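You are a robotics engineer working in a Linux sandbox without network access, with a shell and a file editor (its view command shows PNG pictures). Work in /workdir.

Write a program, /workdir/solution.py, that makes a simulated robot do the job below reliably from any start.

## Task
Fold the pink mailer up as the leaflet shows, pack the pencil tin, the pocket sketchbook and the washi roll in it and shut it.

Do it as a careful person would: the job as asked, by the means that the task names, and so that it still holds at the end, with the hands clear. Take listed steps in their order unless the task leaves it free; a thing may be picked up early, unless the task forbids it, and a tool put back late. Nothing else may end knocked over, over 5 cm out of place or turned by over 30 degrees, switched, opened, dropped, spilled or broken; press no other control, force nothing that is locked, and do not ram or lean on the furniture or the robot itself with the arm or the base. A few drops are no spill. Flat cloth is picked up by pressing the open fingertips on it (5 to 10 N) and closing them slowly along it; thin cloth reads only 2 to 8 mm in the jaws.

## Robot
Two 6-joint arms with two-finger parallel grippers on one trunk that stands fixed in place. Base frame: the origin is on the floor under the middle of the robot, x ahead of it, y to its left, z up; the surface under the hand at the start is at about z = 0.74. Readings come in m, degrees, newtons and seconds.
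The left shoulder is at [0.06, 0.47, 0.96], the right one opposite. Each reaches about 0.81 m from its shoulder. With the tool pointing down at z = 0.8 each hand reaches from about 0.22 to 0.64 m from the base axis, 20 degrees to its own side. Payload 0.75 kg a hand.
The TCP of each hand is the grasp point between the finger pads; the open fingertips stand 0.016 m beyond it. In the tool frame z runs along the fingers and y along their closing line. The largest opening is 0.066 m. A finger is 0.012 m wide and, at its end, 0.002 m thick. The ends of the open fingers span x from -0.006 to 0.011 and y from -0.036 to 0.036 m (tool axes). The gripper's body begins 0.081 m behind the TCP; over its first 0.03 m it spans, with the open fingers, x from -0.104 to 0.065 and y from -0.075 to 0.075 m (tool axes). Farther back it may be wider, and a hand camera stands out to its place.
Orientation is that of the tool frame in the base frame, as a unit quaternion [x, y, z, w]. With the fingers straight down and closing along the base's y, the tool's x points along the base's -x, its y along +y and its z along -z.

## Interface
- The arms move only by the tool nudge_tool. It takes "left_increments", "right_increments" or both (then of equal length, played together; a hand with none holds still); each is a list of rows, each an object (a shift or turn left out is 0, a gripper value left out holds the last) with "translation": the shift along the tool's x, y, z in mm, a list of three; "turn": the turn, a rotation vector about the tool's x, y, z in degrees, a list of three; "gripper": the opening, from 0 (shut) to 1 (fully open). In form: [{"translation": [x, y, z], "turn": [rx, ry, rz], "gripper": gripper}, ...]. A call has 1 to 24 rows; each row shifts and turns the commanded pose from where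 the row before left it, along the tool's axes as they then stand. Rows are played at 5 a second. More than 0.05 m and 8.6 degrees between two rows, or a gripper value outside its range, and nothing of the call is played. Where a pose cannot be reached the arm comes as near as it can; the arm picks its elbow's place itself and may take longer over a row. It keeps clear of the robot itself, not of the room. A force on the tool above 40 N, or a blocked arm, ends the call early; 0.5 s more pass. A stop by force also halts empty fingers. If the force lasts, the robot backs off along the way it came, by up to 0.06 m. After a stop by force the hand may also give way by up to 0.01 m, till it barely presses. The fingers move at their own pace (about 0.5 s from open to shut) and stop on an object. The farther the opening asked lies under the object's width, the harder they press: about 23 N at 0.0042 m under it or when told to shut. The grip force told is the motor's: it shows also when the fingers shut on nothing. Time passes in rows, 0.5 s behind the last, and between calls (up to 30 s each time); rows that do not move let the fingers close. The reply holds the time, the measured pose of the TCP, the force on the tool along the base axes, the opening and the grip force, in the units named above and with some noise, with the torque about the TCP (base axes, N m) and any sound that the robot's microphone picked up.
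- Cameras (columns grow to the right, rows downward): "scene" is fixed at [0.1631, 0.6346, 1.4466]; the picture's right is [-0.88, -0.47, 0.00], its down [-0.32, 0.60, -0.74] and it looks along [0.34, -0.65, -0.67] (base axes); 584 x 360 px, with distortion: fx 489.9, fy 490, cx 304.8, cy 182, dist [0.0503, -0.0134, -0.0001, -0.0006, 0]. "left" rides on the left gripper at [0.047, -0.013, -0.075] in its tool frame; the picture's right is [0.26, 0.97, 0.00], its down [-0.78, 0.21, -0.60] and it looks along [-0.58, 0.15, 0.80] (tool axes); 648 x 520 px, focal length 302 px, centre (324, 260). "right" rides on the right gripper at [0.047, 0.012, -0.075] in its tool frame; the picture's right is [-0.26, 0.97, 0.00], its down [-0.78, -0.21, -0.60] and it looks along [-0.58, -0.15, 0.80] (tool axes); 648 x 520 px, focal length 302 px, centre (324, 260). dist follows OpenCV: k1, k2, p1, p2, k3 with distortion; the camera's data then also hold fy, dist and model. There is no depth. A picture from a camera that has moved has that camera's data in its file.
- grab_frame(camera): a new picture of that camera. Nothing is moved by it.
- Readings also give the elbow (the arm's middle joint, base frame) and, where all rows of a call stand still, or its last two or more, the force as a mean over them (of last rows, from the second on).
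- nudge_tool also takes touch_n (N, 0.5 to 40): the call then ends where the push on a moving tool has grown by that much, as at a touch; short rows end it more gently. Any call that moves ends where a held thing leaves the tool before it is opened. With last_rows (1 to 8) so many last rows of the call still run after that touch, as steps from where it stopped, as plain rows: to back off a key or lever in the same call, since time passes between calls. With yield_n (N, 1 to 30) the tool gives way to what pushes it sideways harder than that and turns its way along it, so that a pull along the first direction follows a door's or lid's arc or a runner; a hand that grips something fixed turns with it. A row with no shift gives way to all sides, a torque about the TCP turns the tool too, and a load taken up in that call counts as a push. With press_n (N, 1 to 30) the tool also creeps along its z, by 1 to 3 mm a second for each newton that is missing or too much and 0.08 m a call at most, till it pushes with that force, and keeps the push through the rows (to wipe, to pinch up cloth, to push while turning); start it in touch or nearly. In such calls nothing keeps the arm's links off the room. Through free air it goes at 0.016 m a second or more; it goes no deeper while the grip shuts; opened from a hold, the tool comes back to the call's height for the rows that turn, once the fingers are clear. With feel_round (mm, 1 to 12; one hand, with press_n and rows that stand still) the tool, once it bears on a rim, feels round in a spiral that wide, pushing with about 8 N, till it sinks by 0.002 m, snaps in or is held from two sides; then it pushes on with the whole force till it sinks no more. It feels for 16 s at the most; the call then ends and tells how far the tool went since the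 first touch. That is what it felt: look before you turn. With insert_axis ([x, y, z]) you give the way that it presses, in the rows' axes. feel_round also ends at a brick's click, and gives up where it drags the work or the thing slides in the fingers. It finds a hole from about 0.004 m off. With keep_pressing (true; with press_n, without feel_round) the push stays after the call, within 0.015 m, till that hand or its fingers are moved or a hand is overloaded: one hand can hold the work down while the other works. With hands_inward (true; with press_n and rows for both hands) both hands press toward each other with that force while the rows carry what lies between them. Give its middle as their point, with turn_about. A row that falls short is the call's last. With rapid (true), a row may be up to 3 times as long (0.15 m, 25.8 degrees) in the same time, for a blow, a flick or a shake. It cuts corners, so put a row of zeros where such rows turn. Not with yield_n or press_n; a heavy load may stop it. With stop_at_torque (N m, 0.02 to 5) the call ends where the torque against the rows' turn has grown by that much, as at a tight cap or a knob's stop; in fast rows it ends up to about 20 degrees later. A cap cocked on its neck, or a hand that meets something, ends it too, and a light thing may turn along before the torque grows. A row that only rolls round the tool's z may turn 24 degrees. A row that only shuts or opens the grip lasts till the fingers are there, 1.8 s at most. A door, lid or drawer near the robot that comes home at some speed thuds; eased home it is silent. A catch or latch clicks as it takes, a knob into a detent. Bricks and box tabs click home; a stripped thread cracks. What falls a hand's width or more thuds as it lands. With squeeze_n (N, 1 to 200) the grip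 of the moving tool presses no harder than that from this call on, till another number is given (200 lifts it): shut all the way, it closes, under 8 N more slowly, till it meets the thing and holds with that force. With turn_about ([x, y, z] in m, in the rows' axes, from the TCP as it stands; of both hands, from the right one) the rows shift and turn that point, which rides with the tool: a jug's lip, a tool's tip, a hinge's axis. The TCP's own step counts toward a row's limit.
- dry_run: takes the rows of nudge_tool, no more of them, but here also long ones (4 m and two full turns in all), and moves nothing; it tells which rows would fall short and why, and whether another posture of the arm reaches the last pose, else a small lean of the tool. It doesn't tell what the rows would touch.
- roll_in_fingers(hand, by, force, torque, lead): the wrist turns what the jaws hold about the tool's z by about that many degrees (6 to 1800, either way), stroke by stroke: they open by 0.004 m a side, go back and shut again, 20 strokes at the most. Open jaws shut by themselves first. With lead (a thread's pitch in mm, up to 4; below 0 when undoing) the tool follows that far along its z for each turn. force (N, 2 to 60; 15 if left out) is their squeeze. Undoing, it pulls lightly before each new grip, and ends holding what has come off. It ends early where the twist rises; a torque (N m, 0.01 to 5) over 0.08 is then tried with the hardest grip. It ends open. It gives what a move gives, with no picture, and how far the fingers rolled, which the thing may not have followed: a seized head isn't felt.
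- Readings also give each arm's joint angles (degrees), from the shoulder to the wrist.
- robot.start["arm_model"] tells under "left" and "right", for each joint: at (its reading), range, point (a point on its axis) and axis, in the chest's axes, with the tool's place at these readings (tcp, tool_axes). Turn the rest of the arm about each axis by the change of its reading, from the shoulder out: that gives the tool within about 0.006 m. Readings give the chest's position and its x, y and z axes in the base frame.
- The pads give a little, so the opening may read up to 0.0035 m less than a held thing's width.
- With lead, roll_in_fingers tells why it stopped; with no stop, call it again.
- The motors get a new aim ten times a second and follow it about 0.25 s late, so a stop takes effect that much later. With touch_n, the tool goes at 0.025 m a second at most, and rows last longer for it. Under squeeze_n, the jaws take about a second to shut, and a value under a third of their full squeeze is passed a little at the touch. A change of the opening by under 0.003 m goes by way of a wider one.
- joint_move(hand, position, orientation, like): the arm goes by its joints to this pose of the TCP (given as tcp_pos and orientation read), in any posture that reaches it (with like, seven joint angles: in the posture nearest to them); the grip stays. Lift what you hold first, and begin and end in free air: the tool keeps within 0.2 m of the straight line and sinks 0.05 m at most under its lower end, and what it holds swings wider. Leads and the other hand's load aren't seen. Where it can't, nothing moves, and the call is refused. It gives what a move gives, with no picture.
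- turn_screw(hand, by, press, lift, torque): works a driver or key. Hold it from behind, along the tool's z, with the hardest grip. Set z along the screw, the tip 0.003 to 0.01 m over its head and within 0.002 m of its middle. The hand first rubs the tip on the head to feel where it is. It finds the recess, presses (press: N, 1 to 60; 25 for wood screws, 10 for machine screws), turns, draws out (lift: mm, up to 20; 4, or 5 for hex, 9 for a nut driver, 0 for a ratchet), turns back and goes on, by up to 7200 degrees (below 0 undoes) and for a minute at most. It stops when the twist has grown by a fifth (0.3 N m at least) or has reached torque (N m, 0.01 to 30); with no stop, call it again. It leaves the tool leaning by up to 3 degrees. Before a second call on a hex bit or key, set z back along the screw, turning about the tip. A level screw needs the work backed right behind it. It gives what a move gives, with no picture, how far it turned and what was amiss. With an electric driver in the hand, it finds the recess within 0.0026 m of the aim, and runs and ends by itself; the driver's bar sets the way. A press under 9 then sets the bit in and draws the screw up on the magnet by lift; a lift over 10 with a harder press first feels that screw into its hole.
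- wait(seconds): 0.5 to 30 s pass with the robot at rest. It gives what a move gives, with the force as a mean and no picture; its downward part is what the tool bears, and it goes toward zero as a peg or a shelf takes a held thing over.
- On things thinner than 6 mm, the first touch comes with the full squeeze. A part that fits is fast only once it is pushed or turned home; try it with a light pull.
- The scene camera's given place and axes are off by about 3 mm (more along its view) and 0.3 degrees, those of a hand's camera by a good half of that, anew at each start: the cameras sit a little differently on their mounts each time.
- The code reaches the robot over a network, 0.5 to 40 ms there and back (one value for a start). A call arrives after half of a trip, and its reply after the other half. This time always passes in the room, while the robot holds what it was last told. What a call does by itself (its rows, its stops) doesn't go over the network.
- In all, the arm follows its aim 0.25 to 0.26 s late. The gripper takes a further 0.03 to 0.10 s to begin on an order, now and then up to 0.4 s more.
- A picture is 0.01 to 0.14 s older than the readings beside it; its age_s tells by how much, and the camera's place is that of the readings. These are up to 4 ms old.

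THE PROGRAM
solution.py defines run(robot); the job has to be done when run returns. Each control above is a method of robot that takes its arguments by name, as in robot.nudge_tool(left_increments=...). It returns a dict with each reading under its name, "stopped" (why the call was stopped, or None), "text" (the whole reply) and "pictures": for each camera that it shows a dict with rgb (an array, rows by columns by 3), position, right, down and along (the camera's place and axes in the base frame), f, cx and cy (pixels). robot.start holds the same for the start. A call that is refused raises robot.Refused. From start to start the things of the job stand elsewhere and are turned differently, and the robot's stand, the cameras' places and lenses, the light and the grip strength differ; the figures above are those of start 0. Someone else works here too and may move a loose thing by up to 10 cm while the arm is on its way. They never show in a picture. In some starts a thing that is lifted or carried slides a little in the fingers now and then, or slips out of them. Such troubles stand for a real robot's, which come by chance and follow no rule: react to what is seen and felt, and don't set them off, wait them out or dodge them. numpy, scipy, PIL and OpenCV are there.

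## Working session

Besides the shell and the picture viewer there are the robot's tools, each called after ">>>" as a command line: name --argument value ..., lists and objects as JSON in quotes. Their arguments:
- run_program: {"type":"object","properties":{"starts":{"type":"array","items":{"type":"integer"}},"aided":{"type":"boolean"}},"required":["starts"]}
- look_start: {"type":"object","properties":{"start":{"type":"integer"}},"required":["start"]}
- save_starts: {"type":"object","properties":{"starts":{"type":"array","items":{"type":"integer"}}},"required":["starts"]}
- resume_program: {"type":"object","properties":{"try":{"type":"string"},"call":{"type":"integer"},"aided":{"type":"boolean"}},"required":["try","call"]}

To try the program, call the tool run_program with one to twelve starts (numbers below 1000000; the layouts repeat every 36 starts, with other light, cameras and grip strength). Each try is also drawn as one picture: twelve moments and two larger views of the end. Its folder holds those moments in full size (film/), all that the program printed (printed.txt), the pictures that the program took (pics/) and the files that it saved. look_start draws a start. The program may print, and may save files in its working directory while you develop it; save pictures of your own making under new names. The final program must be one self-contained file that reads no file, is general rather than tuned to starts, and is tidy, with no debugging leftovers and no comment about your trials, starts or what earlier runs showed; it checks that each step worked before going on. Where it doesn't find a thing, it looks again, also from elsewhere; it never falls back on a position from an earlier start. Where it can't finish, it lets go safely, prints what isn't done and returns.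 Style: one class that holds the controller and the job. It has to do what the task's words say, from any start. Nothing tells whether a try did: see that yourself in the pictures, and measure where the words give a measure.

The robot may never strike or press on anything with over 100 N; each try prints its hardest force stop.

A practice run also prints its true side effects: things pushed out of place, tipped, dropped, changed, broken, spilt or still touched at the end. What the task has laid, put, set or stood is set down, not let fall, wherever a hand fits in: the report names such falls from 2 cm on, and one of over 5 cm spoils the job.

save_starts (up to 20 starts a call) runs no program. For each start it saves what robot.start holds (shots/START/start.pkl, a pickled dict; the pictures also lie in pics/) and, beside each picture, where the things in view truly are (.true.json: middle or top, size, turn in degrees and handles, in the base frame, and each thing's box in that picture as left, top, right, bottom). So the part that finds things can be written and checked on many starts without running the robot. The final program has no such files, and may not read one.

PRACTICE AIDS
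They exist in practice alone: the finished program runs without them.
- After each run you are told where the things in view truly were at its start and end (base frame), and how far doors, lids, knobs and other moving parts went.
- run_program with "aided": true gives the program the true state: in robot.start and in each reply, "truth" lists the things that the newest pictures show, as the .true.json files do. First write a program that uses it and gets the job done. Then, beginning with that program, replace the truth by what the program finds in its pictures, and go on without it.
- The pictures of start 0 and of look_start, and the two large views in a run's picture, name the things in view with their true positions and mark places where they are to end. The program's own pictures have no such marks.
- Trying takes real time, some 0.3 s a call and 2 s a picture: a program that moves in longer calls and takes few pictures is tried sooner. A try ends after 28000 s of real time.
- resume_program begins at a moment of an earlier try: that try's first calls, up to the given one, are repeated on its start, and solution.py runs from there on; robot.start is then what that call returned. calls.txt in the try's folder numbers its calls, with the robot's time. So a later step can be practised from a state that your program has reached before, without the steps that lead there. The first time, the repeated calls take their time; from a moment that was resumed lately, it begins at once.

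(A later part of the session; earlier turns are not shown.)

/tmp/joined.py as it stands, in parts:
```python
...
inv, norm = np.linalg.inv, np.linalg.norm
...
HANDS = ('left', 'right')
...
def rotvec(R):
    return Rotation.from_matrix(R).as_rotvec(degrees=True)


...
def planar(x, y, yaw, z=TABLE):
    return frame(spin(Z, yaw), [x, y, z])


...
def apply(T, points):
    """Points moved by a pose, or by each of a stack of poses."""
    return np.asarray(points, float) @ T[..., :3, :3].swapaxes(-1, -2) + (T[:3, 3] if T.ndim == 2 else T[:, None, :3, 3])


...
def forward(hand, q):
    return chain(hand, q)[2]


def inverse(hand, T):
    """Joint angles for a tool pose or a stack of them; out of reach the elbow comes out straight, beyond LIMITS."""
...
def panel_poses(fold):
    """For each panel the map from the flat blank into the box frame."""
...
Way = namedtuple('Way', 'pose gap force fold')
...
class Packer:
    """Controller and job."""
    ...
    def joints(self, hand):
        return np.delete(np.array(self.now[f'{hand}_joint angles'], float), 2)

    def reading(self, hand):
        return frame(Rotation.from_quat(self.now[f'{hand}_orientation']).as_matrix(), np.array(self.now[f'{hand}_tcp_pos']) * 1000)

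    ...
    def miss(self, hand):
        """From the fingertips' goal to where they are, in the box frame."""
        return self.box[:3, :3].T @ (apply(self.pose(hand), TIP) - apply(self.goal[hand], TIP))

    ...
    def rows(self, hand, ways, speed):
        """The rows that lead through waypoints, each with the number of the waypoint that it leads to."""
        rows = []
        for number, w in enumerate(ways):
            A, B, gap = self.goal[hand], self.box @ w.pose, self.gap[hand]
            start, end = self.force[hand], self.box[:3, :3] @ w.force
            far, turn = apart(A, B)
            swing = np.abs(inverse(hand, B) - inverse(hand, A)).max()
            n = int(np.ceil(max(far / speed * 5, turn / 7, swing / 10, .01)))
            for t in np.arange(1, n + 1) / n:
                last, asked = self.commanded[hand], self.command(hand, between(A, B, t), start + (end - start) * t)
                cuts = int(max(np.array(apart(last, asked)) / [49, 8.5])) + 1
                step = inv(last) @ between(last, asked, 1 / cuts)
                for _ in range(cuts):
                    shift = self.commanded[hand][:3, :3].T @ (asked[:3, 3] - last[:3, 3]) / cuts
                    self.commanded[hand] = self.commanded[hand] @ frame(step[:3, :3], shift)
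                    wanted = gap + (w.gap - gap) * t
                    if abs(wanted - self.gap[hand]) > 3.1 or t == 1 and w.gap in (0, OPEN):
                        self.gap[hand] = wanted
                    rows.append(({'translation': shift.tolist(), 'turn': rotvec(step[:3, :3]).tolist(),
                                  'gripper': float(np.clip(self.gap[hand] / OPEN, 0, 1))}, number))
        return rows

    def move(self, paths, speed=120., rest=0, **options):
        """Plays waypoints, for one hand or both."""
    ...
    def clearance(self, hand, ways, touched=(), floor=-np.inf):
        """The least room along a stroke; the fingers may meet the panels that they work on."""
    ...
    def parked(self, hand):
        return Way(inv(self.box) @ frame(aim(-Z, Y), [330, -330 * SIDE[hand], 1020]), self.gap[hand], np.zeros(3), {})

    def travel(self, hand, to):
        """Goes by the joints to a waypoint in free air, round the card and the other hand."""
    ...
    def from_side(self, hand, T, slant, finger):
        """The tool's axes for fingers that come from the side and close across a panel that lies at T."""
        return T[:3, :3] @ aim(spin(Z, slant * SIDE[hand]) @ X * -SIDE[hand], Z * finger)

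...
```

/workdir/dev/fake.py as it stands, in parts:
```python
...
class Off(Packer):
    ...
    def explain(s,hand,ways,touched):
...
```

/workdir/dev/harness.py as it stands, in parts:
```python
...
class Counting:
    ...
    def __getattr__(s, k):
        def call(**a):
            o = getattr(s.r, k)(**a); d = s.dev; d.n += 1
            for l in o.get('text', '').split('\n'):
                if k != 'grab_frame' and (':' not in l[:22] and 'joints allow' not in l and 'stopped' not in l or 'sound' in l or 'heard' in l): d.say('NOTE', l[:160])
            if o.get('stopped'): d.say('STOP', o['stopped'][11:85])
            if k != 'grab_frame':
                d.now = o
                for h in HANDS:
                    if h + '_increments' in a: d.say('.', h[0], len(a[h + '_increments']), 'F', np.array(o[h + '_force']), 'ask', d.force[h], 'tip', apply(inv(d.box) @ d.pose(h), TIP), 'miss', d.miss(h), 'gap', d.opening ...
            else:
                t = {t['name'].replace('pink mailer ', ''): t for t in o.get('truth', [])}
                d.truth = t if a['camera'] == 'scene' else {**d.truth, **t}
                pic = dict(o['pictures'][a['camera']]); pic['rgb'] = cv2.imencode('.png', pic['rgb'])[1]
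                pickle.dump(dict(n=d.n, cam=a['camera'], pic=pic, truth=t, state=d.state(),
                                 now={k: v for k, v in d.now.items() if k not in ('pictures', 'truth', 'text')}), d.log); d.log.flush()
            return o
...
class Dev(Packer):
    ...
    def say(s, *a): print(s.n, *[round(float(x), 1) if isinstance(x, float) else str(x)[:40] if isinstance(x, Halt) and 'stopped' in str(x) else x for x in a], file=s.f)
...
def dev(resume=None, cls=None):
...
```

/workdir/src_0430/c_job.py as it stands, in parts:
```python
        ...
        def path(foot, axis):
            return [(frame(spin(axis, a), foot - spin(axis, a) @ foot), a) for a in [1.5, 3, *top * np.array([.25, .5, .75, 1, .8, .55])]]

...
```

View /workdir/view/a.png

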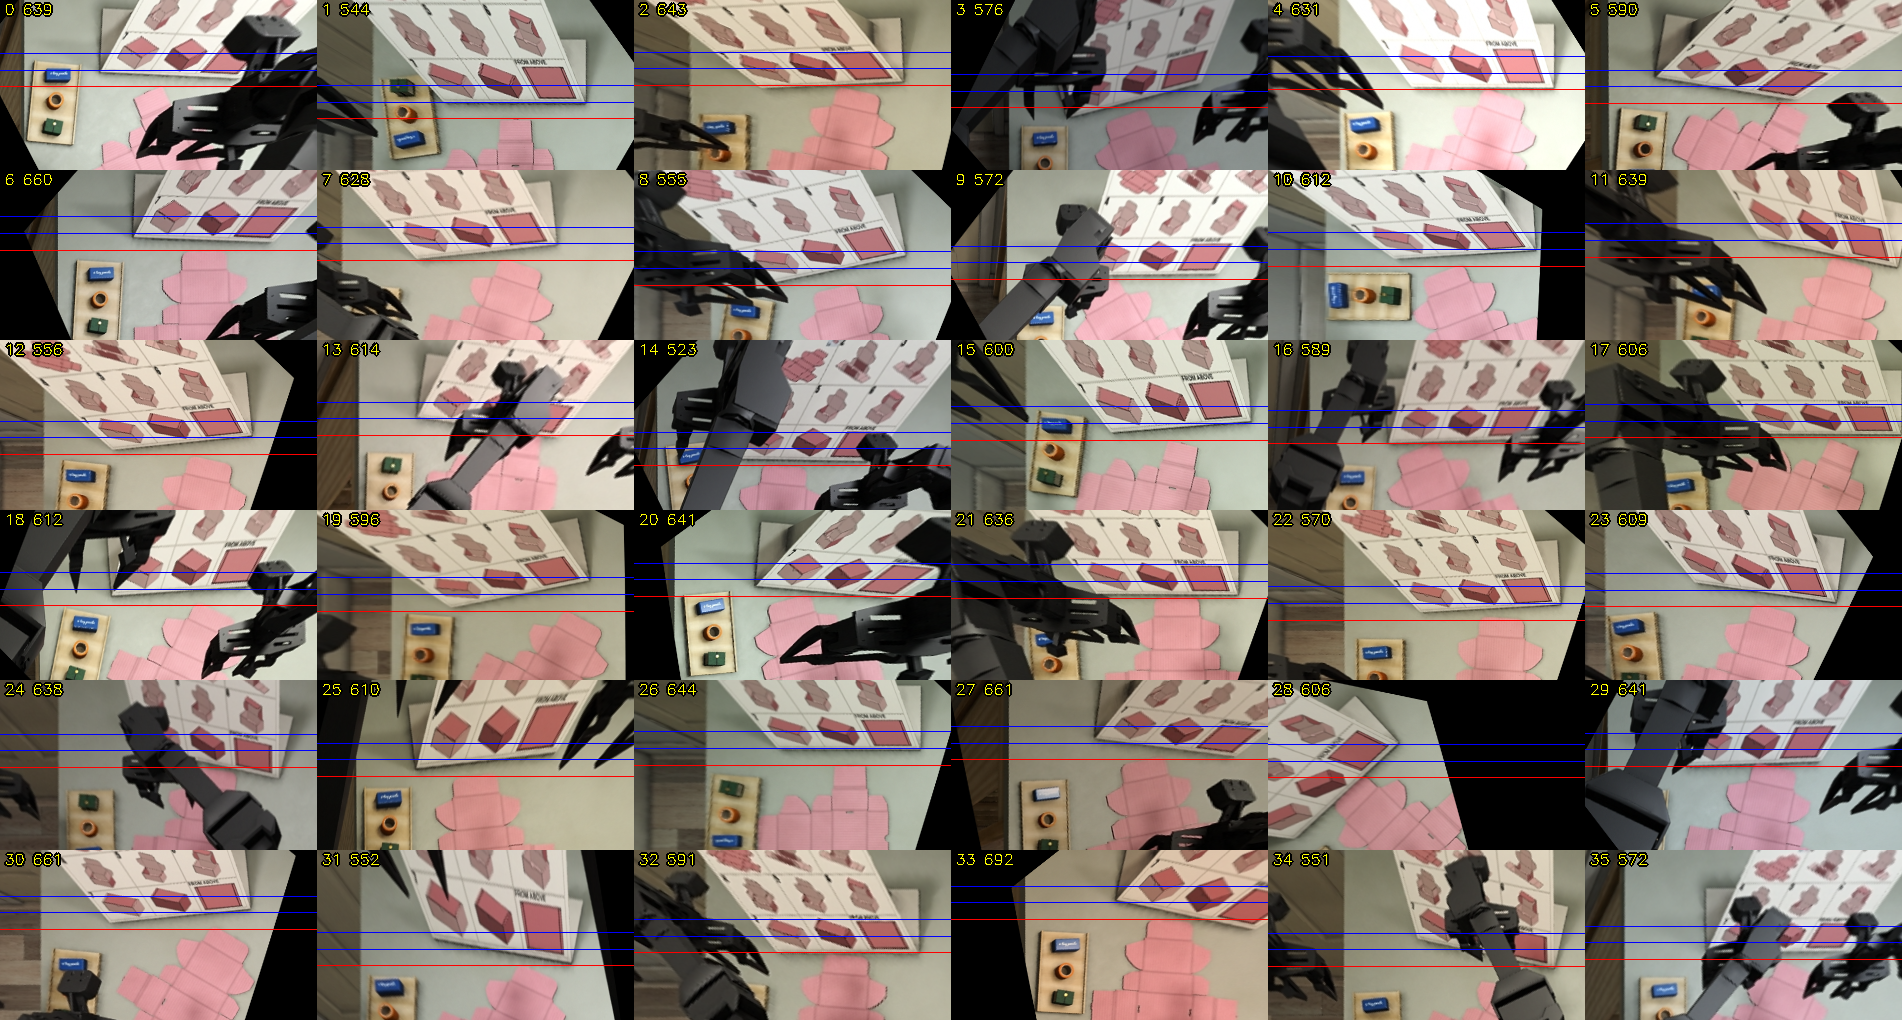

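```bash
cd /workdir/dev; cat > t1.py <<'E'
from fake import *
def strokes(s,hand,top,start,slants,ys,rolls=(0,),xs=(50,),end=None):
    sg=SIDE[hand]; crease,name='back wall','lid'; rest=top*KEEPS-8
    for slant,y,finger,x,e in itertools.product(slants,ys,(1,-1),xs,end or (0,)):
        def at(a,gap=0,back=0):
            T=panel_poses({**s.fold,crease:a})[name]; R=s.from_side(hand,T,slant,finger)
            return way(apply(T,[x*sg,y,CARD/2])-back*R[:,2],R,gap,fold={crease:a})
        yield (slant,y,finger,x),[at(start,36,100),at(start,36,75),at(start,36),*map(at,np.linspace(start,top,6)),at(rest,36),at(rest,36,100)]
for y in (-110,-170,-220):
  for x,rear in (270,535),(300,535),(330,535),(300,580),(330,580),(360,580),(378,650):
    s=Off(planar(x,y,-90),LIW=12,RIW=18,RLW=18,BW=42,L=2); s.rear=rear
    r=sorted(((s.clearance('right',k,['lid','right lid wing','tuck flap'],-10),p,k) for p,k in strokes(s,'right',142,42,(0,12,24,36,48,60),(150,170,190),xs=(56,))),key=lambda a:-a[0])
    print(x,y,rear,[(round(a[0]),a[1]) for a in r[:3] if a[0]>-99],end=''); s.explain('right',r[0][2],['lid','right lid wing','tuck flap'])
E
python t1.py | cut -c1-220
```

```text
270 -110 535 []    -10:reach4 -10:reach4 -10:reach4 -10:reach4 8:BRBE 4:reach5 3:reach5 5:BRIW -22:reach4 8:BRBE 12:reach4 [-100.    0.    0.] [-100.    0.    0.] [ 0.  -0.7 -0.7]
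300 -110 535 [(-16, (0, 190, -1, 56))]    -8:reach4 -8:reach4 -8:reach1 -8:reach1 4:reach4 1:BRIW -3:BRIW -8:BRIW -16:BRIW 3:BRIW 10:reach4 [-100.    0.    0.] [-100.    0.    0.] [0.  0.7 0.7]
330 -110 535 [(-16, (0, 190, -1, 56))]    -8:reach4 -8:reach4 -8:reach1 -8:reach1 4:reach4 1:BRIW -3:BRIW -8:BRIW -16:BRIW 3:BRIW 10:reach4 [-100.    0.    0.] [-100.    0.    0.] [0.  0.7 0.7]
300 -110 580 [(-16, (0, 190, -1, 56))]    -8:reach4 -8:reach4 -8:reach1 -8:reach1 4:reach4 1:BRIW -3:BRIW -8:BRIW -16:BRIW 3:BRIW 10:reach4 [-100.    0.    0.] [-100.    0.    0.] [0.  0.7 0.7]
330 -110 580 [(-16, (0, 190, -1, 56))]    -8:reach4 -8:reach4 -8:reach1 -8:reach1 4:reach4 1:BRIW -3:BRIW -8:BRIW -16:BRIW 3:BRIW 10:reach4 [-100.    0.    0.] [-100.    0.    0.] [0.  0.7 0.7]
360 -110 580 [(-16, (0, 190, -1, 56))]    -8:reach4 -8:reach1 -8:reach1 -8:reach1 4:reach4 1:BRIW -3:BRIW -8:BRIW -16:BRIW 3:BRIW 10:reach4 [-100.    0.    0.] [-100.    0.    0.] [0.  0.7 0.7]
378 -110 650 [(-16, (0, 190, -1, 56))]    -8:reach1 -8:reach1 -8:reach1 -8:reach1 4:reach1 1:BRIW -3:BRIW -8:BRIW -16:BRIW 3:BRIW 10:reach4 [-100.    0.    0.] [-100.    0.    0.] [0.  0.7 0.7]
270 -170 535 []    -10:reach4 -10:reach4 -10:reach4 -10:reach4 8:BRBE 2:reach5 5:reach5 5:BRIW -22:reach4 8:BRBE 10:reach4 [-100.    0.    0.] [-100.    0.    0.] [ 0.  -0.7 -0.7]
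300 -170 535 []    -10:reach4 -10:reach4 -10:reach4 -10:reach4 8:BRBE 7:reach5 -0:reach5 5:BRIW -22:reach4 8:BRBE 9:reach4 [-100.    0.    0.] [-100.    0.    0.] [ 0.  -0.7 -0.7]
330 -170 535 []    -10:reach4 -10:reach4 -10:reach4 -10:reach4 8:BRBE 8:BRBE -6:reach5 5:BRIW -22:reach4 8:BRBE 8:reach4 [-100.    0.    0.] [-100.    0.    0.] [ 0.  -0.7 -0.7]
300 -170 580 []    -10:reach4 -10:reach4 -10:reach4 -10:reach4 8:BRBE 7:reach5 -0:reach5 5:BRIW -22:reach4 8:BRBE 9:reach4 [-100.    0.    0.] [-100.    0.    0.] [ 0.  -0.7 -0.7]
330 -170 580 []    -10:reach4 -10:reach4 -10:reach4 -10:reach4 8:BRBE 8:BRBE -6:reach5 5:BRIW -22:reach4 8:BRBE 8:reach4 [-100.    0.    0.] [-100.    0.    0.] [ 0.  -0.7 -0.7]
360 -170 580 [(-16, (0, 190, -1, 56))]    -8:reach4 -8:reach4 -8:reach1 -8:reach1 4:reach4 1:BRIW -3:BRIW -8:BRIW -16:BRIW 3:BRIW 7:reach4 [-100.    0.    0.] [-100.    0.    0.] [0.  0.7 0.7]
378 -170 650 [(-16, (0, 190, -1, 56))]    -8:reach4 -8:reach4 -8:reach1 -8:reach1 4:reach4 1:BRIW -3:BRIW -8:BRIW -16:BRIW 3:BRIW 7:reach4 [-100.    0.    0.] [-100.    0.    0.] [0.  0.7 0.7]
270 -220 535 []    -10:reach4 -10:reach4 -10:reach4 -10:reach4 8:BRBE 2:reach5 5:reach5 5:BRIW -22:reach1 8:BRBE 7:reach4 [-100.    0.    0.] [-100.    0.    0.] [ 0.  -0.7 -0.7]
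300 -220 535 []    -10:reach4 -10:reach4 -10:reach4 -10:reach4 8:BRBE 7:reach5 -0:reach5 5:BRIW -22:reach4 8:BRBE 6:reach4 [-100.    0.    0.] [-100.    0.    0.] [ 0.  -0.7 -0.7]
330 -220 535 []    -10:reach4 -10:reach4 -10:reach4 -10:reach4 8:BRBE 8:BRBE -6:reach5 5:BRIW -22:reach4 8:BRBE 5:reach4 [-100.    0.    0.] [-100.    0.    0.] [ 0.  -0.7 -0.7]
300 -220 580 []    -10:reach4 -10:reach4 -10:reach4 -10:reach4 8:BRBE 7:reach5 -0:reach5 5:BRIW -22:reach4 8:BRBE 6:reach4 [-100.    0.    0.] [-100.    0.    0.] [ 0.  -0.7 -0.7]
330 -220 580 []    -10:reach4 -10:reach4 -10:reach4 -10:reach4 8:BRBE 8:BRBE -6:reach5 5:BRIW -22:reach4 8:BRBE 5:reach4 [-100.    0.    0.] [-100.    0.    0.] [ 0.  -0.7 -0.7]
360 -220 580 [(-16, (0, 190, -1, 56))]    -8:reach4 -8:reach4 -8:reach4 -8:reach4 4:reach4 1:BRIW -3:BRIW -8:BRIW -16:BRIW 3:BRIW 3:reach4 [-100.    0.    0.] [-100.    0.    0.] [0.  0.7 0.7]
378 -220 650 [(-16, (0, 190, -1, 56))]    -8:reach4 -8:reach4 -8:reach4 -8:reach4 4:reach4 1:BRIW -3:BRIW -8:BRIW -16:BRIW 3:BRIW 3:reach4 [-100.    0.    0.] [-100.    0.    0.] [0.  0.7 0.7]
```

```bash
cd /workdir/dev; sed -i 's/\*map(at,np.linspace(start,top,6)),at(rest,36)/*map(at,np.linspace(start,top,10)),*map(at,np.linspace(top,rest,6)),at(rest,36)/; s/; s.explain(.*$/; print()/; s/,-10),p,k)/,-20),p,k)/' t1.py; python t1.py | cut -c1-220
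```

```text
270 -110 535 []
300 -110 535 [(-12, (24, 150, -1, 56)), (-16, (12, 170, -1, 56)), (-16, (0, 190, -1, 56))]
330 -110 535 [(-16, (12, 170, -1, 56)), (-16, (0, 190, -1, 56)), (-20, (12, 150, -1, 56))]
300 -110 580 [(-12, (24, 150, -1, 56)), (-16, (12, 170, -1, 56)), (-16, (0, 190, -1, 56))]
330 -110 580 [(-1, (36, 150, -1, 56)), (-5, (24, 170, -1, 56)), (-7, (12, 190, -1, 56))]
360 -110 580 [(-7, (12, 190, -1, 56)), (-12, (24, 150, -1, 56)), (-16, (12, 170, -1, 56))]
378 -110 650 [(4, (24, 190, -1, 56)), (-1, (36, 150, -1, 56)), (-2, (36, 170, -1, 56))]
270 -170 535 []
300 -170 535 [(-12, (24, 150, -1, 56)), (-16, (12, 170, -1, 56)), (-16, (0, 190, -1, 56))]
330 -170 535 [(-16, (12, 170, -1, 56)), (-16, (0, 190, -1, 56)), (-20, (12, 150, -1, 56))]
300 -170 580 [(-12, (24, 150, -1, 56)), (-16, (12, 170, -1, 56)), (-16, (0, 190, -1, 56))]
330 -170 580 [(-1, (36, 150, -1, 56)), (-5, (24, 170, -1, 56)), (-7, (12, 190, -1, 56))]
360 -170 580 [(-7, (12, 190, -1, 56)), (-12, (24, 150, -1, 56)), (-16, (12, 170, -1, 56))]
378 -170 650 [(0, (24, 190, -1, 56)), (-3, (36, 150, -1, 56)), (-5, (24, 170, -1, 56))]
270 -220 535 []
300 -220 535 [(-12, (24, 150, -1, 56)), (-16, (12, 170, -1, 56)), (-16, (0, 190, -1, 56))]
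330 -220 535 [(-16, (12, 170, -1, 56)), (-16, (0, 190, -1, 56)), (-20, (12, 150, -1, 56))]
300 -220 580 [(-12, (24, 150, -1, 56)), (-16, (12, 170, -1, 56)), (-16, (0, 190, -1, 56))]
330 -220 580 [(-1, (36, 150, -1, 56)), (-5, (24, 170, -1, 56)), (-7, (12, 190, -1, 56))]
360 -220 580 [(-7, (12, 190, -1, 56)), (-12, (24, 150, -1, 56)), (-16, (12, 170, -1, 56))]
378 -220 650 [(-5, (24, 170, -1, 56)), (-5, (24, 190, -1, 56)), (-7, (12, 190, -1, 56))]
```

```bash
cd /workdir; grep -rhoE "joint [0-9] at its end|would meet [a-z' ]+" runs/*/out.txt runs/*/printed.txt 2>/dev/null | sort | uniq -c; grep -rlE "joint 5 at" runs/*/out.txt runs/*/printed.txt | head; grep -rhE "joint 5 at" runs/*/out.txt runs/*/printed.txt | head -5 | cut -c1-300
```

```text
      6 joint 2 at its end
     10 joint 6 at its end
      3 would meet the other arm
      7 would meet the robot's body
```

```bash
cd /workdir; cat > solution.py <<'E'
import sys; sys.path.insert(0,'/workdir/dev')
from harness import *
def run(robot):
    s=Packer(robot); f=open('out.txt','w')
    for hand in HANDS:
      for q3,q5 in (0,0),(60,0),(60,170),(-60,90):
        q0=inverse(hand,s.reading(hand)); rows=[]; last=s.reading(hand)
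        qs=[q0+(np.array([q0[0],0,80,q3,90,q5])-q0)*t for t in np.linspace(0,1,9)[1:]]+[np.array([q0[0],0,80,q3,a,q5]) for a in range(96,128,3)]
        for q in qs:
            T=forward(hand,q); D=inv(last)@T; last=T
            rows.append({'translation':D[:3,3].tolist(),'turn':rotvec(D[:3,:3]).tolist()})
        o=robot.dry_run(**{hand+'_increments':rows}); print(0,hand,q3,q5,o['text'][:330].replace('\n',' '),file=f)
E
```

```text
(no output)
```

>>> run_program --starts '[25]' --aided true

```text
start 25: the program ran to its end; ended at 0 s after 8 calls; force stops 0; side effects: none; picture: runs/088_start25/film.png
truly, at the start (base frame, m): pink mailer middle [0.337, -0.049, 0.741], turned -84.0 degrees; pencil tin middle [0.524, 0.239, 0.754], turned -85.0 degrees; pink mailer inside top [0.341, -0.049, 0.743], turned -84.0 degrees; pocket sketchbook middle [0.37, 0.239, 0.754], turned -6.0 degrees; washi roll middle [0.448, 0.239, 0.754], turned -90.0 degrees; pink mailer back wall middle [0.419, -0.041, 0.741], turned to -0.0 degrees (shut 90.0, open 0.0); pink mailer front wall middle [0.254, -0.058, 0.741], turned to 0.0 degrees (shut 90.0, open 0.0); pink mailer left outer wall middle [0.325, 0.065, 0.741], turned to -0.0 degrees (shut 90.0, open 0.0); pink mailer right outer wall middle [0.348, -0.164, 0.741], turned to -0.0 degrees (shut 90.0, open 0.0); pink mailer left back ear middle [0.408, 0.061, 0.741], turned to 0.0 degrees (shut 90.0, open 0.0); pink mailer right back ear middle [0.428, -0.143, 0.741], turned to 0.0 degrees (shut 90.0, open 0.0); pink mailer left front ear middle [0.245, 0.044, 0.741], turned to -0.0 degrees (shut 90.0, open 0.0); pink mailer right front ear middle [0.266, -0.16, 0.741], turned to -0.0 degrees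 (shut 90.0, open 0.0); order board middle [0.448, 0.239, 0.745], turned -90.0 degrees; pink mailer left wall top middle [0.322, 0.1, 0.741], turned to -0.0 degrees (shut 90.0, open 0.0); pink mailer lid middle [0.5, -0.033, 0.741], turned to -0.0 degrees (shut 90.0, open 0.0)
truly, at the end (base frame, m): pink mailer middle [0.337, -0.049, 0.741], turned -84.0 degrees; pencil tin middle [0.524, 0.239, 0.754], turned -85.0 degrees; pink mailer inside top [0.341, -0.049, 0.743], turned -84.0 degrees; pocket sketchbook middle [0.37, 0.239, 0.754], turned -6.0 degrees; washi roll middle [0.448, 0.239, 0.754], turned -90.0 degrees; pink mailer back wall middle [0.419, -0.041, 0.741], turned to -0.0 degrees (shut 90.0, open 0.0); pink mailer front wall middle [0.254, -0.058, 0.741], turned to 0.0 degrees (shut 90.0, open 0.0); pink mailer left outer wall middle [0.325, 0.065, 0.741], turned to -0.0 degrees (shut 90.0, open 0.0); pink mailer right outer wall middle [0.348, -0.164, 0.741], turned to -0.0 degrees (shut 90.0, open 0.0); pink mailer left back ear middle [0.408, 0.061, 0.741], turned to 0.0 degrees (shut 90.0, open 0.0); pink mailer right back ear middle [0.428, -0.143, 0.741], turned to 0.0 degrees (shut 90.0, open 0.0); pink mailer left front ear middle [0.245, 0.044, 0.741], turned to -0.0 degrees (shut 90.0, open 0.0); pink mailer right front ear middle [0.266, -0.16, 0.741], turned to -0.0 degrees (shut 90.0, open 0.0); pink mailer left wall top middle [0.322, 0.1, 0.741], turned to -0.0 degrees (shut 90.0, open 0.0); order board middle [0.448, 0.239, 0.745], turned -90.0 degrees; pink mailer lid middle [0.5, -0.033, 0.741], turned to -0.0 degrees (shut 90.0, open 0.0)
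truly, parts that move: pink mailer back wall turns from 90 (shut) to 0 (open) degrees: -0 at the start, -0 to -0 on the way, -0 at the end; pink mailer front wall turns from 90 (shut) to 0 (open) degrees: 0 at the start, 0 to 0 on the way, 0 at the end; pink mailer left outer wall turns from 90 (shut) to 0 (open) degrees: -0 at the start, -0 to -0 on the way, -0 at the end; pink mailer right outer wall turns from 90 (shut) to 0 (open) degrees: -0 at the start, -0 to -0 on the way, -0 at the end; pink mailer left back ear turns from 90 (shut) to 0 (open) degrees: 0 at the start, 0 to 0 on the way, 0 at the end; pink mailer right back ear turns from 90 (shut) to 0 (open) degrees: 0 at the start, 0 to 0 on the way, 0 at the end; pink mailer left front ear turns from 90 (shut) to 0 (open) degrees: -0 at the start, -0 to -0 on the way, -0 at the end; pink mailer right front ear turns from 90 (shut) to 0 (open) degrees: -0 at the start, -0 to -0 on the way, -0 at the end
```

```bash
cd /workdir; cat runs/088*/out.txt
```

```text
0 left 0 0 every row is in reach
0 left 60 0 every row is in reach
0 left 60 170 every row is in reach
0 left -60 90 every row is in reach
0 right 0 0 every row is in reach
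0 right 60 0 every row is in reach
0 right 60 170 every row is in reach
0 right -60 90 every row is in reach
```

```bash
cd /workdir; cat > solution.py <<'E'
import sys; sys.path.insert(0,'/workdir/dev')
from harness import *
def job(s):
    s.box=planar(350,-100,-90)
    s.travel('left',s.parked('left'))
    hand='right'
    for q3,q5 in (0,0),(0,165),(70,90),(-40,-90):
        for a in 95,110,122:
            q0=inverse(hand,s.goal[hand]); q1=np.array([15,0,80,q3,a,q5])
            s.move({hand:[Way(inv(s.box)@forward(hand,q0+(q1-q0)*t),66.,np.zeros(3),{}) for t in np.linspace(0,1,18 if a==95 else 4)[1:]]},rest=2)
            s.say(q1,s.joints(hand),s.miss(hand),np.array(s.now['right_force']))
run=dev()(job)
E
```

```text
(no output)
```

>>> run_program --starts '[25]' --aided true

```text
start 25: the program ran to its end; ended at 42 s after 16 calls; force stops 0; side effects: none; picture: runs/089_start25/film.png
truly, at the start (base frame, m): pink mailer middle [0.337, -0.049, 0.741], turned -84.0 degrees; pencil tin middle [0.524, 0.239, 0.754], turned -85.0 degrees; pink mailer inside top [0.341, -0.049, 0.743], turned -84.0 degrees; pocket sketchbook middle [0.37, 0.239, 0.754], turned -6.0 degrees; washi roll middle [0.448, 0.239, 0.754], turned -90.0 degrees; pink mailer back wall middle [0.419, -0.041, 0.741], turned to -0.0 degrees (shut 90.0, open 0.0); pink mailer front wall middle [0.254, -0.058, 0.741], turned to 0.0 degrees (shut 90.0, open 0.0); pink mailer left outer wall middle [0.325, 0.065, 0.741], turned to -0.0 degrees (shut 90.0, open 0.0); pink mailer right outer wall middle [0.348, -0.164, 0.741], turned to -0.0 degrees (shut 90.0, open 0.0); pink mailer left back ear middle [0.408, 0.061, 0.741], turned to 0.0 degrees (shut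 90.0, open 0.0); pink mailer right back ear middle [0.428, -0.143, 0.741], turned to 0.0 degrees (shut 90.0, open 0.0); pink mailer left front ear middle [0.245, 0.044, 0.741], turned to -0.0 degrees (shut 90.0, open 0.0); pink mailer right front ear middle [0.266, -0.16, 0.741], turned to -0.0 degrees (shut 90.0, open 0.0); order board middle [0.448, 0.239, 0.745], turned -90.0 degrees; pink mailer left wall top middle [0.322, 0.1, 0.741], turned to -0.0 degrees (shut 90.0, open 0.0); pink mailer lid middle [0.5, -0.033, 0.741], turned to -0.0 degrees (shut 90.0, open 0.0)
truly, at the end (base frame, m): pink mailer middle [0.337, -0.049, 0.741], turned -84.0 degrees; pencil tin middle [0.524, 0.239, 0.754], turned -85.0 degrees; pink mailer inside top [0.341, -0.049, 0.743], turned -84.0 degrees; pocket sketchbook middle [0.37, 0.239, 0.754], turned -6.0 degrees; washi roll middle [0.448, 0.239, 0.754], turned -90.0 degrees; order board middle [0.448, 0.239, 0.745], turned -90.0 degrees; pink mailer left inner wall middle [0.318, 0.133, 0.741], turned to -0.0 degrees (shut 90.0, open 0.0); pink mailer left wall top middle [0.322, 0.1, 0.741], turned to -0.0 degrees (shut 90.0, open 0.0); pink mailer left outer wall middle [0.325, 0.065, 0.741], turned to -0.0 degrees (shut 90.0, open 0.0); pink mailer left back ear middle [0.408, 0.061, 0.741], turned to 0.0 degrees (shut 90.0, open 0.0); pink mailer left front ear middle [0.245, 0.044, 0.741], turned to -0.0 degrees (shut 90.0, open 0.0); pink mailer left lid wing middle [0.491, 0.061, 0.741], turned to 0.0 degrees (shut 90.0, open 0.0)
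truly, parts that move: pink mailer back wall turns from 90 (shut) to 0 (open) degrees: -0 at the start, -0 to -0 on the way, -0 at the end; pink mailer front wall turns from 90 (shut) to 0 (open) degrees: 0 at the start, 0 to 0 on the way, 0 at the end; pink mailer left outer wall turns from 90 (shut) to 0 (open) degrees: -0 at the start, -0 to -0 on the way, -0 at the end; pink mailer right outer wall turns from 90 (shut) to 0 (open) degrees: -0 at the start, -0 to -0 on the way, -0 at the end; pink mailer left back ear turns from 90 (shut) to 0 (open) degrees: 0 at the start, 0 to 0 on the way, 0 at the end; pink mailer right back ear turns from 90 (shut) to 0 (open) degrees: 0 at the start, 0 to 0 on the way, 0 at the end; pink mailer left front ear turns from 90 (shut) to 0 (open) degrees: -0 at the start, -0 to -0 on the way, -0 at the end; pink mailer right front ear turns from 90 (shut) to 0 (open) degrees: -0 at the start, -0 to -0 on the way, -0 at the end
```

```bash
cd /workdir; ./o 089
```

```text
2 [15 0 80 0 95 0] [15. -0.4 80.6 0. 94.5 0.3] [0.2 -1.2 -0.5] [4.2 2.7 2.1]
3 [15 0 80 0 110 0] [15. -0.5 80.6 0. 110. -0.2] [1.2 -3. -0.1] [-0.1 0.2 -1.6]
4 [15 0 80 0 122 0] [14.9 -0.5 80.6 0. 121.9 -0.3] [1.2 -2.5 0.2] [2.3 0.5 -0.1]
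6 [15 0 80 0 95 165] [14.9 -0.6 80.4 0.1 94.9 165.1] [1.2 -2.8 1.5] [1.1 0.1 -0.1]
7 [15 0 80 0 110 165] [14.9 -0.6 80.4 0. 110.1 165. ] [1.4 -3.1 1.6] [1.8 0.8 0.1]
8 [15 0 80 0 122 165] [14.9 -0.6 80.4 -0.1 121.7 164.9] [1.7 -1.8 1.1] [0.4 1.4 -0.4]
10 [15 0 80 70 95 90] [15. -0.6 80.3 70. 95.1 90.2] [1.5 -4.1 2.2] [-4.3 -0.7 -2.2]
11 [15 0 80 70 110 90] [15. -0.6 80.2 70. 109.9 90.1] [0.6 -2.7 2.5] [-3.3 0. -2.6]
12 [15 0 80 70 122 90] [15. -0.7 80.3 70.1 121.8 89.8] [0.8 -3. 2. ] [2. 0.6 1. ]
14 [15 0 80 -40 95 -90] [15. -0.3 80. -40.1 95.1 -89.9] [0.9 -2. 2.4] [5. 1.8 3.2]
15 [15 0 80 -40 110 -90] [15. -0.4 80. -40.3 110.5 -90.5] [1.5 -3.1 3. ] [-1.6 -0.4 -2.2]
16 [15 0 80 -40 122 -90] [15. -0.4 79.9 -40.4 122.5 -90.4] [1.2 -3. 3. ] [-2.7 -0.9 -1.9]
16 MARK end 37s
```

```bash
cd /workdir; sed -i 's/LIMITS = .*/LIMITS = np.array([[-170, -100, 36, -168, 14, -166], [170, 68, 172, 168, 121, 166]], float)/' src/a_geom.py; cd dev; python t1.py | cut -c1-120; python feas.py nipL,nipR,nipW,back1,nipF,front,earlf,earlb,earrf,earrb "[(x,y,-90) for y in (-110,-170,-220) for x in (300,330,360,380)]"
```

```text
270 -110 535 []
300 -110 535 [(-12, (24, 150, -1, 56)), (-16, (12, 170, -1, 56)), (-16, (0, 190, -1, 56))]
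330 -110 535 [(-16, (12, 170, -1, 56)), (-16, (0, 190, -1, 56)), (-20, (12, 150, -1, 56))]
300 -110 580 [(-12, (24, 150, -1, 56)), (-16, (12, 170, -1, 56)), (-16, (0, 190, -1, 56))]
330 -110 580 [(-1, (36, 150, -1, 56)), (-5, (24, 170, -1, 56)), (-7, (12, 190, -1, 56))]
360 -110 580 [(-7, (12, 190, -1, 56)), (-12, (24, 150, -1, 56)), (-16, (12, 170, -1, 56))]
378 -110 650 [(4, (24, 190, -1, 56)), (2, (36, 170, -1, 56)), (-1, (36, 150, -1, 56))]
270 -170 535 []
300 -170 535 [(-12, (24, 150, -1, 56)), (-16, (12, 170, -1, 56)), (-16, (0, 190, -1, 56))]
330 -170 535 [(-16, (12, 170, -1, 56)), (-16, (0, 190, -1, 56)), (-20, (12, 150, -1, 56))]
300 -170 580 [(-12, (24, 150, -1, 56)), (-16, (12, 170, -1, 56)), (-16, (0, 190, -1, 56))]
330 -170 580 [(-1, (36, 150, -1, 56)), (-5, (24, 170, -1, 56)), (-7, (12, 190, -1, 56))]
360 -170 580 [(-7, (12, 190, -1, 56)), (-12, (24, 150, -1, 56)), (-16, (12, 170, -1, 56))]
378 -170 650 [(4, (24, 190, -1, 56)), (2, (36, 170, -1, 56)), (-1, (36, 150, -1, 56))]
270 -220 535 []
300 -220 535 [(-12, (24, 150, -1, 56)), (-16, (12, 170, -1, 56)), (-16, (0, 190, -1, 56))]
330 -220 535 [(-16, (12, 170, -1, 56)), (-16, (0, 190, -1, 56)), (-20, (12, 150, -1, 56))]
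300 -220 580 [(-12, (24, 150, -1, 56)), (-16, (12, 170, -1, 56)), (-16, (0, 190, -1, 56))]
330 -220 580 [(-1, (36, 150, -1, 56)), (-5, (24, 170, -1, 56)), (-7, (12, 190, -1, 56))]
360 -220 580 [(-7, (12, 190, -1, 56)), (-12, (24, 150, -1, 56)), (-16, (12, 170, -1, 56))]
378 -220 650 [(4, (24, 190, -1, 56)), (1, (36, 170, -1, 56)), (-1, (36, 150, -1, 56))]
['nipL', 'nipR', 'nipW', 'back1', 'nipF', 'front', 'earlf', 'earlb', 'earrf', 'earrb'] ['0.2', '0.2', '0.1', '1.5', '0.2', '1.7', '0.7', '1.2', '0.7', '1.2']
300 -110 -90 : 7 | 10 | 10 | 1 | X | X | 6X | 6,4 | 6X | 6,5
330 -110 -90 : 8 | 10 | 9 | 5 | X | X | 6X | 6,4 | 6X | 6,11
360 -110 -90 : 8 | 10 | 9 | 5 | 10 | 2 | 6,7 | 6,3 | 6,8 | 6,11
380 -110 -90 : 8 | 10 | 7 | 5 | 10 | 5 | 6,7 | 6,2 | 6,8 | 6,10
300 -170 -90 : 10 | 10 | 10 | 1 | X | X | 6X | 6,4 | 6X | 6,11
330 -170 -90 : 10 | 10 | 10 | 4 | X | X | 6X | 6,6 | 6X | 6,11
360 -170 -90 : 9 | 10 | 10 | 5 | 10 | 2 | 6,6 | 6,7 | 6,8 | 6,11
380 -170 -90 : 6 | 10 | 10 | 5 | 10 | 3 | 6,7 | 6,3 | 6,9 | 6,11
300 -220 -90 : 10 | 10 | 10 | 1 | X | X | 6X | 6,4 | 4X | 4,11
330 -220 -90 : 10 | 10 | 10 | 3 | X | X | 6X | 6,3 | 6X | 6,11
360 -220 -90 : 10 | 10 | 10 | 5 | 10 | 1 | 6,5 | 6,-1 | 3,8 | 3,11
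380 -220 -90 : 10 | 10 | 10 | 5 | 10 | -2 | 6,4 | 6,-6 | 1,9 | 1,11
```

```bash
cd /workdir/dev; cat > t1.py <<'E'
from fake import *
def strokes(s,hand,top,start,firsts,lasts,ys,xs):
    sg=SIDE[hand]; crease,name='back wall','lid'; rest=top*KEEPS-8
    for first,last,y,finger,x in itertools.product(firsts,lasts,ys,(1,-1),xs):
        def at(a,gap=0,back=0):
            T=panel_poses({**s.fold,crease:a})[name]; R=s.from_side(hand,T,np.interp(a,(rest,top),(first,last)),finger)
            return way(apply(T,[x*sg,y,CARD/2])-back*R[:,2],R,gap,fold={crease:a})
        yield (first,last,y,finger,x),[at(start,36,100),at(start,36,75),at(start,36),*map(at,np.linspace(start,top,10)),*map(at,np.linspace(top,rest,6)),at(rest,36),at(rest,36,100)]
for y in (-110,-220):
  for x,rear in (270,535),(300,535),(330,535),(348,535),(330,580),(360,580),(378,580),(378,650):
    s=Off(planar(x,y,-90),LIW=12,RIW=18,RLW=18,BW=42,L=2); s.rear=rear
    r=sorted(((s.clearance('right',k,['lid','right lid wing','tuck flap'],-20),p,k) for p,k in strokes(s,'right',142,42,(0,12,24),(12,24,36,48),(150,170),(56,))),key=lambda a:-a[0])
    print(x,y,rear,[(round(a[0]),a[1][:4]) for a in r[:2] if a[0]>-99],end=''); s.explain('right',r[0][2],['lid','right lid wing','tuck flap'])
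E
python t1.py | sed 's/reach/r/g' | cut -c1-200
```

```text
270 -110 535 []    -10:r1 -10:r1 -10:r1 -10:r1 8:BRBE 8:BRBE 8:r5 -5:r5 -9:r5 6:r5 -0:r5 -17:r2 -28:r1 -28:r1 -13:r2 9:r5 -5:r5 -5:r5 8:BRBE 8:BRBE 9:r5 [-100.    0.    0.] [-100.    0.    0.] [ 0.  -
300 -110 535 [(-12, (24, 24, 150, -1)), (-16, (12, 12, 170, -1))]    7:r1 13:r1 2:r1 2:r1 7:BRLW 7:BRLW 7:BRLW 7:BRLW 7:BRLW 5:BRIW 0:BRIW -6:BRIW -12:BRIW -12:BRIW -5:BRIW 3:BRIW 7:BRLW 7:BRLW 7:BRLW
330 -110 535 [(-12, (12, 24, 170, -1)), (-12, (12, 36, 170, -1))]    -12:r1 -9:r1 -4:r1 -4:r1 3:r1 10:r1 13:BRIW 14:BRLW 14:BRIW 10:BRIW 6:BRIW 2:BRIW -5:BRIW -5:BRIW 2:BRIW 8:BRIW 12:BRIW 14:BRLW 13:
348 -110 535 [(-19, (12, 24, 150, -1)), (-19, (12, 36, 150, -1))]    -19:r1 -17:r1 -18:r1 -18:r1 -13:r1 -8:r1 -6:BRIW -3:BRIW -3:BRIW -4:BRIW -6:BRIW -7:BRIW -12:BRIW -12:BRIW -7:BRIW -4:BRIW -3:BRIW 
330 -110 580 [(-1, (24, 36, 150, -1)), (-5, (12, 24, 170, -1))]    18:r1 17:r1 2:r1 2:r1 7:BRLW 7:BRLW 7:BRLW 7:BRLW 7:BRLW 7:BRLW 7:BRLW 5:BRIW -1:BRIW -1:BRIW 6:BRIW 7:BRLW 7:BRLW 7:BRLW 7:BRLW 7:BR
360 -110 580 [(-4, (12, 36, 170, -1)), (-5, (12, 24, 170, -1))]    3:r1 6:r1 -4:r1 -4:r1 3:r1 10:r1 14:BRIW 14:BRLW 15:BRLW 15:BRLW 16:BRLW 12:BRIW 7:BRIW 7:BRIW 13:BRIW 16:BRLW 15:BRLW 14:BRLW 13:BRI
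378 -110 580 [(-15, (12, 24, 170, -1)), (-15, (12, 36, 170, -1))]    -15:r1 -12:r1 -4:r1 -4:r1 3:r1 10:r1 13:BRIW 14:BRLW 14:BRIW 10:BRIW 6:BRIW 2:BRIW -5:BRIW -5:BRIW 2:BRIW 8:BRIW 12:BRIW 14:BRLW 13
378 -110 650 [(7, (24, 36, 170, -1)), (-1, (24, 36, 150, -1))]    9:r1 9:r1 9:r1 9:r1 15:BRLW 15:BRLW 15:BRLW 16:BRLW 16:BRLW 17:BRLW 17:BRLW 14:BRIW 7:BRIW 7:BRIW 16:BRIW 17:BRLW 16:BRLW 16:BRLW 15:B
270 -220 535 []    -10:r1 -10:r1 -10:r1 -10:r1 8:BRBE 8:BRBE 6:r5 -7:r5 -7:r5 9:r5 -0:r2 -17:r2 -28:r1 -28:r1 -13:r2 9:r5 -3:r5 -7:r5 8:BRBE 8:BRBE 12:r5 [-100.    0.    0.] [-100.    0.    0.] [ 0.  
300 -220 535 [(-12, (24, 24, 150, -1)), (-16, (12, 12, 170, -1))]    7:r1 13:r1 2:r1 2:r1 7:BRLW 7:BRLW 7:BRLW 7:BRLW 7:BRLW 5:BRIW 0:BRIW -6:BRIW -12:BRIW -12:BRIW -5:BRIW 3:BRIW 7:BRLW 7:BRLW 7:BRLW
330 -220 535 [(-12, (12, 24, 170, -1)), (-12, (12, 36, 170, -1))]    -12:r1 -9:r1 -4:r1 -4:r1 3:r1 10:r1 13:BRIW 14:BRLW 14:BRIW 10:BRIW 6:BRIW 2:BRIW -5:BRIW -5:BRIW 2:BRIW 8:BRIW 12:BRIW 14:BRLW 13:
348 -220 535 [(-19, (12, 24, 150, -1)), (-19, (12, 36, 150, -1))]    -19:r1 -17:r1 -18:r1 -18:r1 -13:r1 -8:r1 -6:BRIW -3:BRIW -3:BRIW -4:BRIW -6:BRIW -7:BRIW -12:BRIW -12:BRIW -7:BRIW -4:BRIW -3:BRIW 
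330 -220 580 [(-1, (24, 36, 150, -1)), (-5, (12, 24, 170, -1))]    16:r1 17:r1 2:r1 2:r1 7:BRLW 7:BRLW 7:BRLW 7:BRLW 7:BRLW 7:BRLW 7:BRLW 5:BRIW -1:BRIW -1:BRIW 6:BRIW 7:BRLW 7:BRLW 7:BRLW 7:BRLW 7:BR
360 -220 580 [(-4, (12, 36, 170, -1)), (-4, (12, 48, 170, -1))]    3:r1 6:r1 -4:r1 -4:r1 3:r1 10:r1 14:BRIW 14:BRLW 15:BRLW 15:BRLW 16:BRLW 12:BRIW 7:BRIW 7:BRIW 13:BRIW 16:BRLW 15:BRLW 14:BRLW 13:BRI
378 -220 580 [(-15, (12, 24, 170, -1)), (-15, (12, 36, 170, -1))]    -15:r1 -12:r1 -4:r1 -4:r1 3:r1 10:r1 13:BRIW 14:BRLW 14:BRIW 10:BRIW 6:BRIW 2:BRIW -5:BRIW -5:BRIW 2:BRIW 8:BRIW 12:BRIW 14:BRLW 13
378 -220 650 [(7, (24, 36, 170, -1)), (6, (24, 48, 170, -1))]    7:r1 8:r1 11:r1 11:r1 15:BRLW 15:BRLW 15:BRLW 16:BRLW 16:BRLW 17:BRLW 17:BRLW 14:BRIW 7:BRIW 7:BRIW 16:BRIW 17:BRLW 16:BRLW 16:BRLW 15:
```

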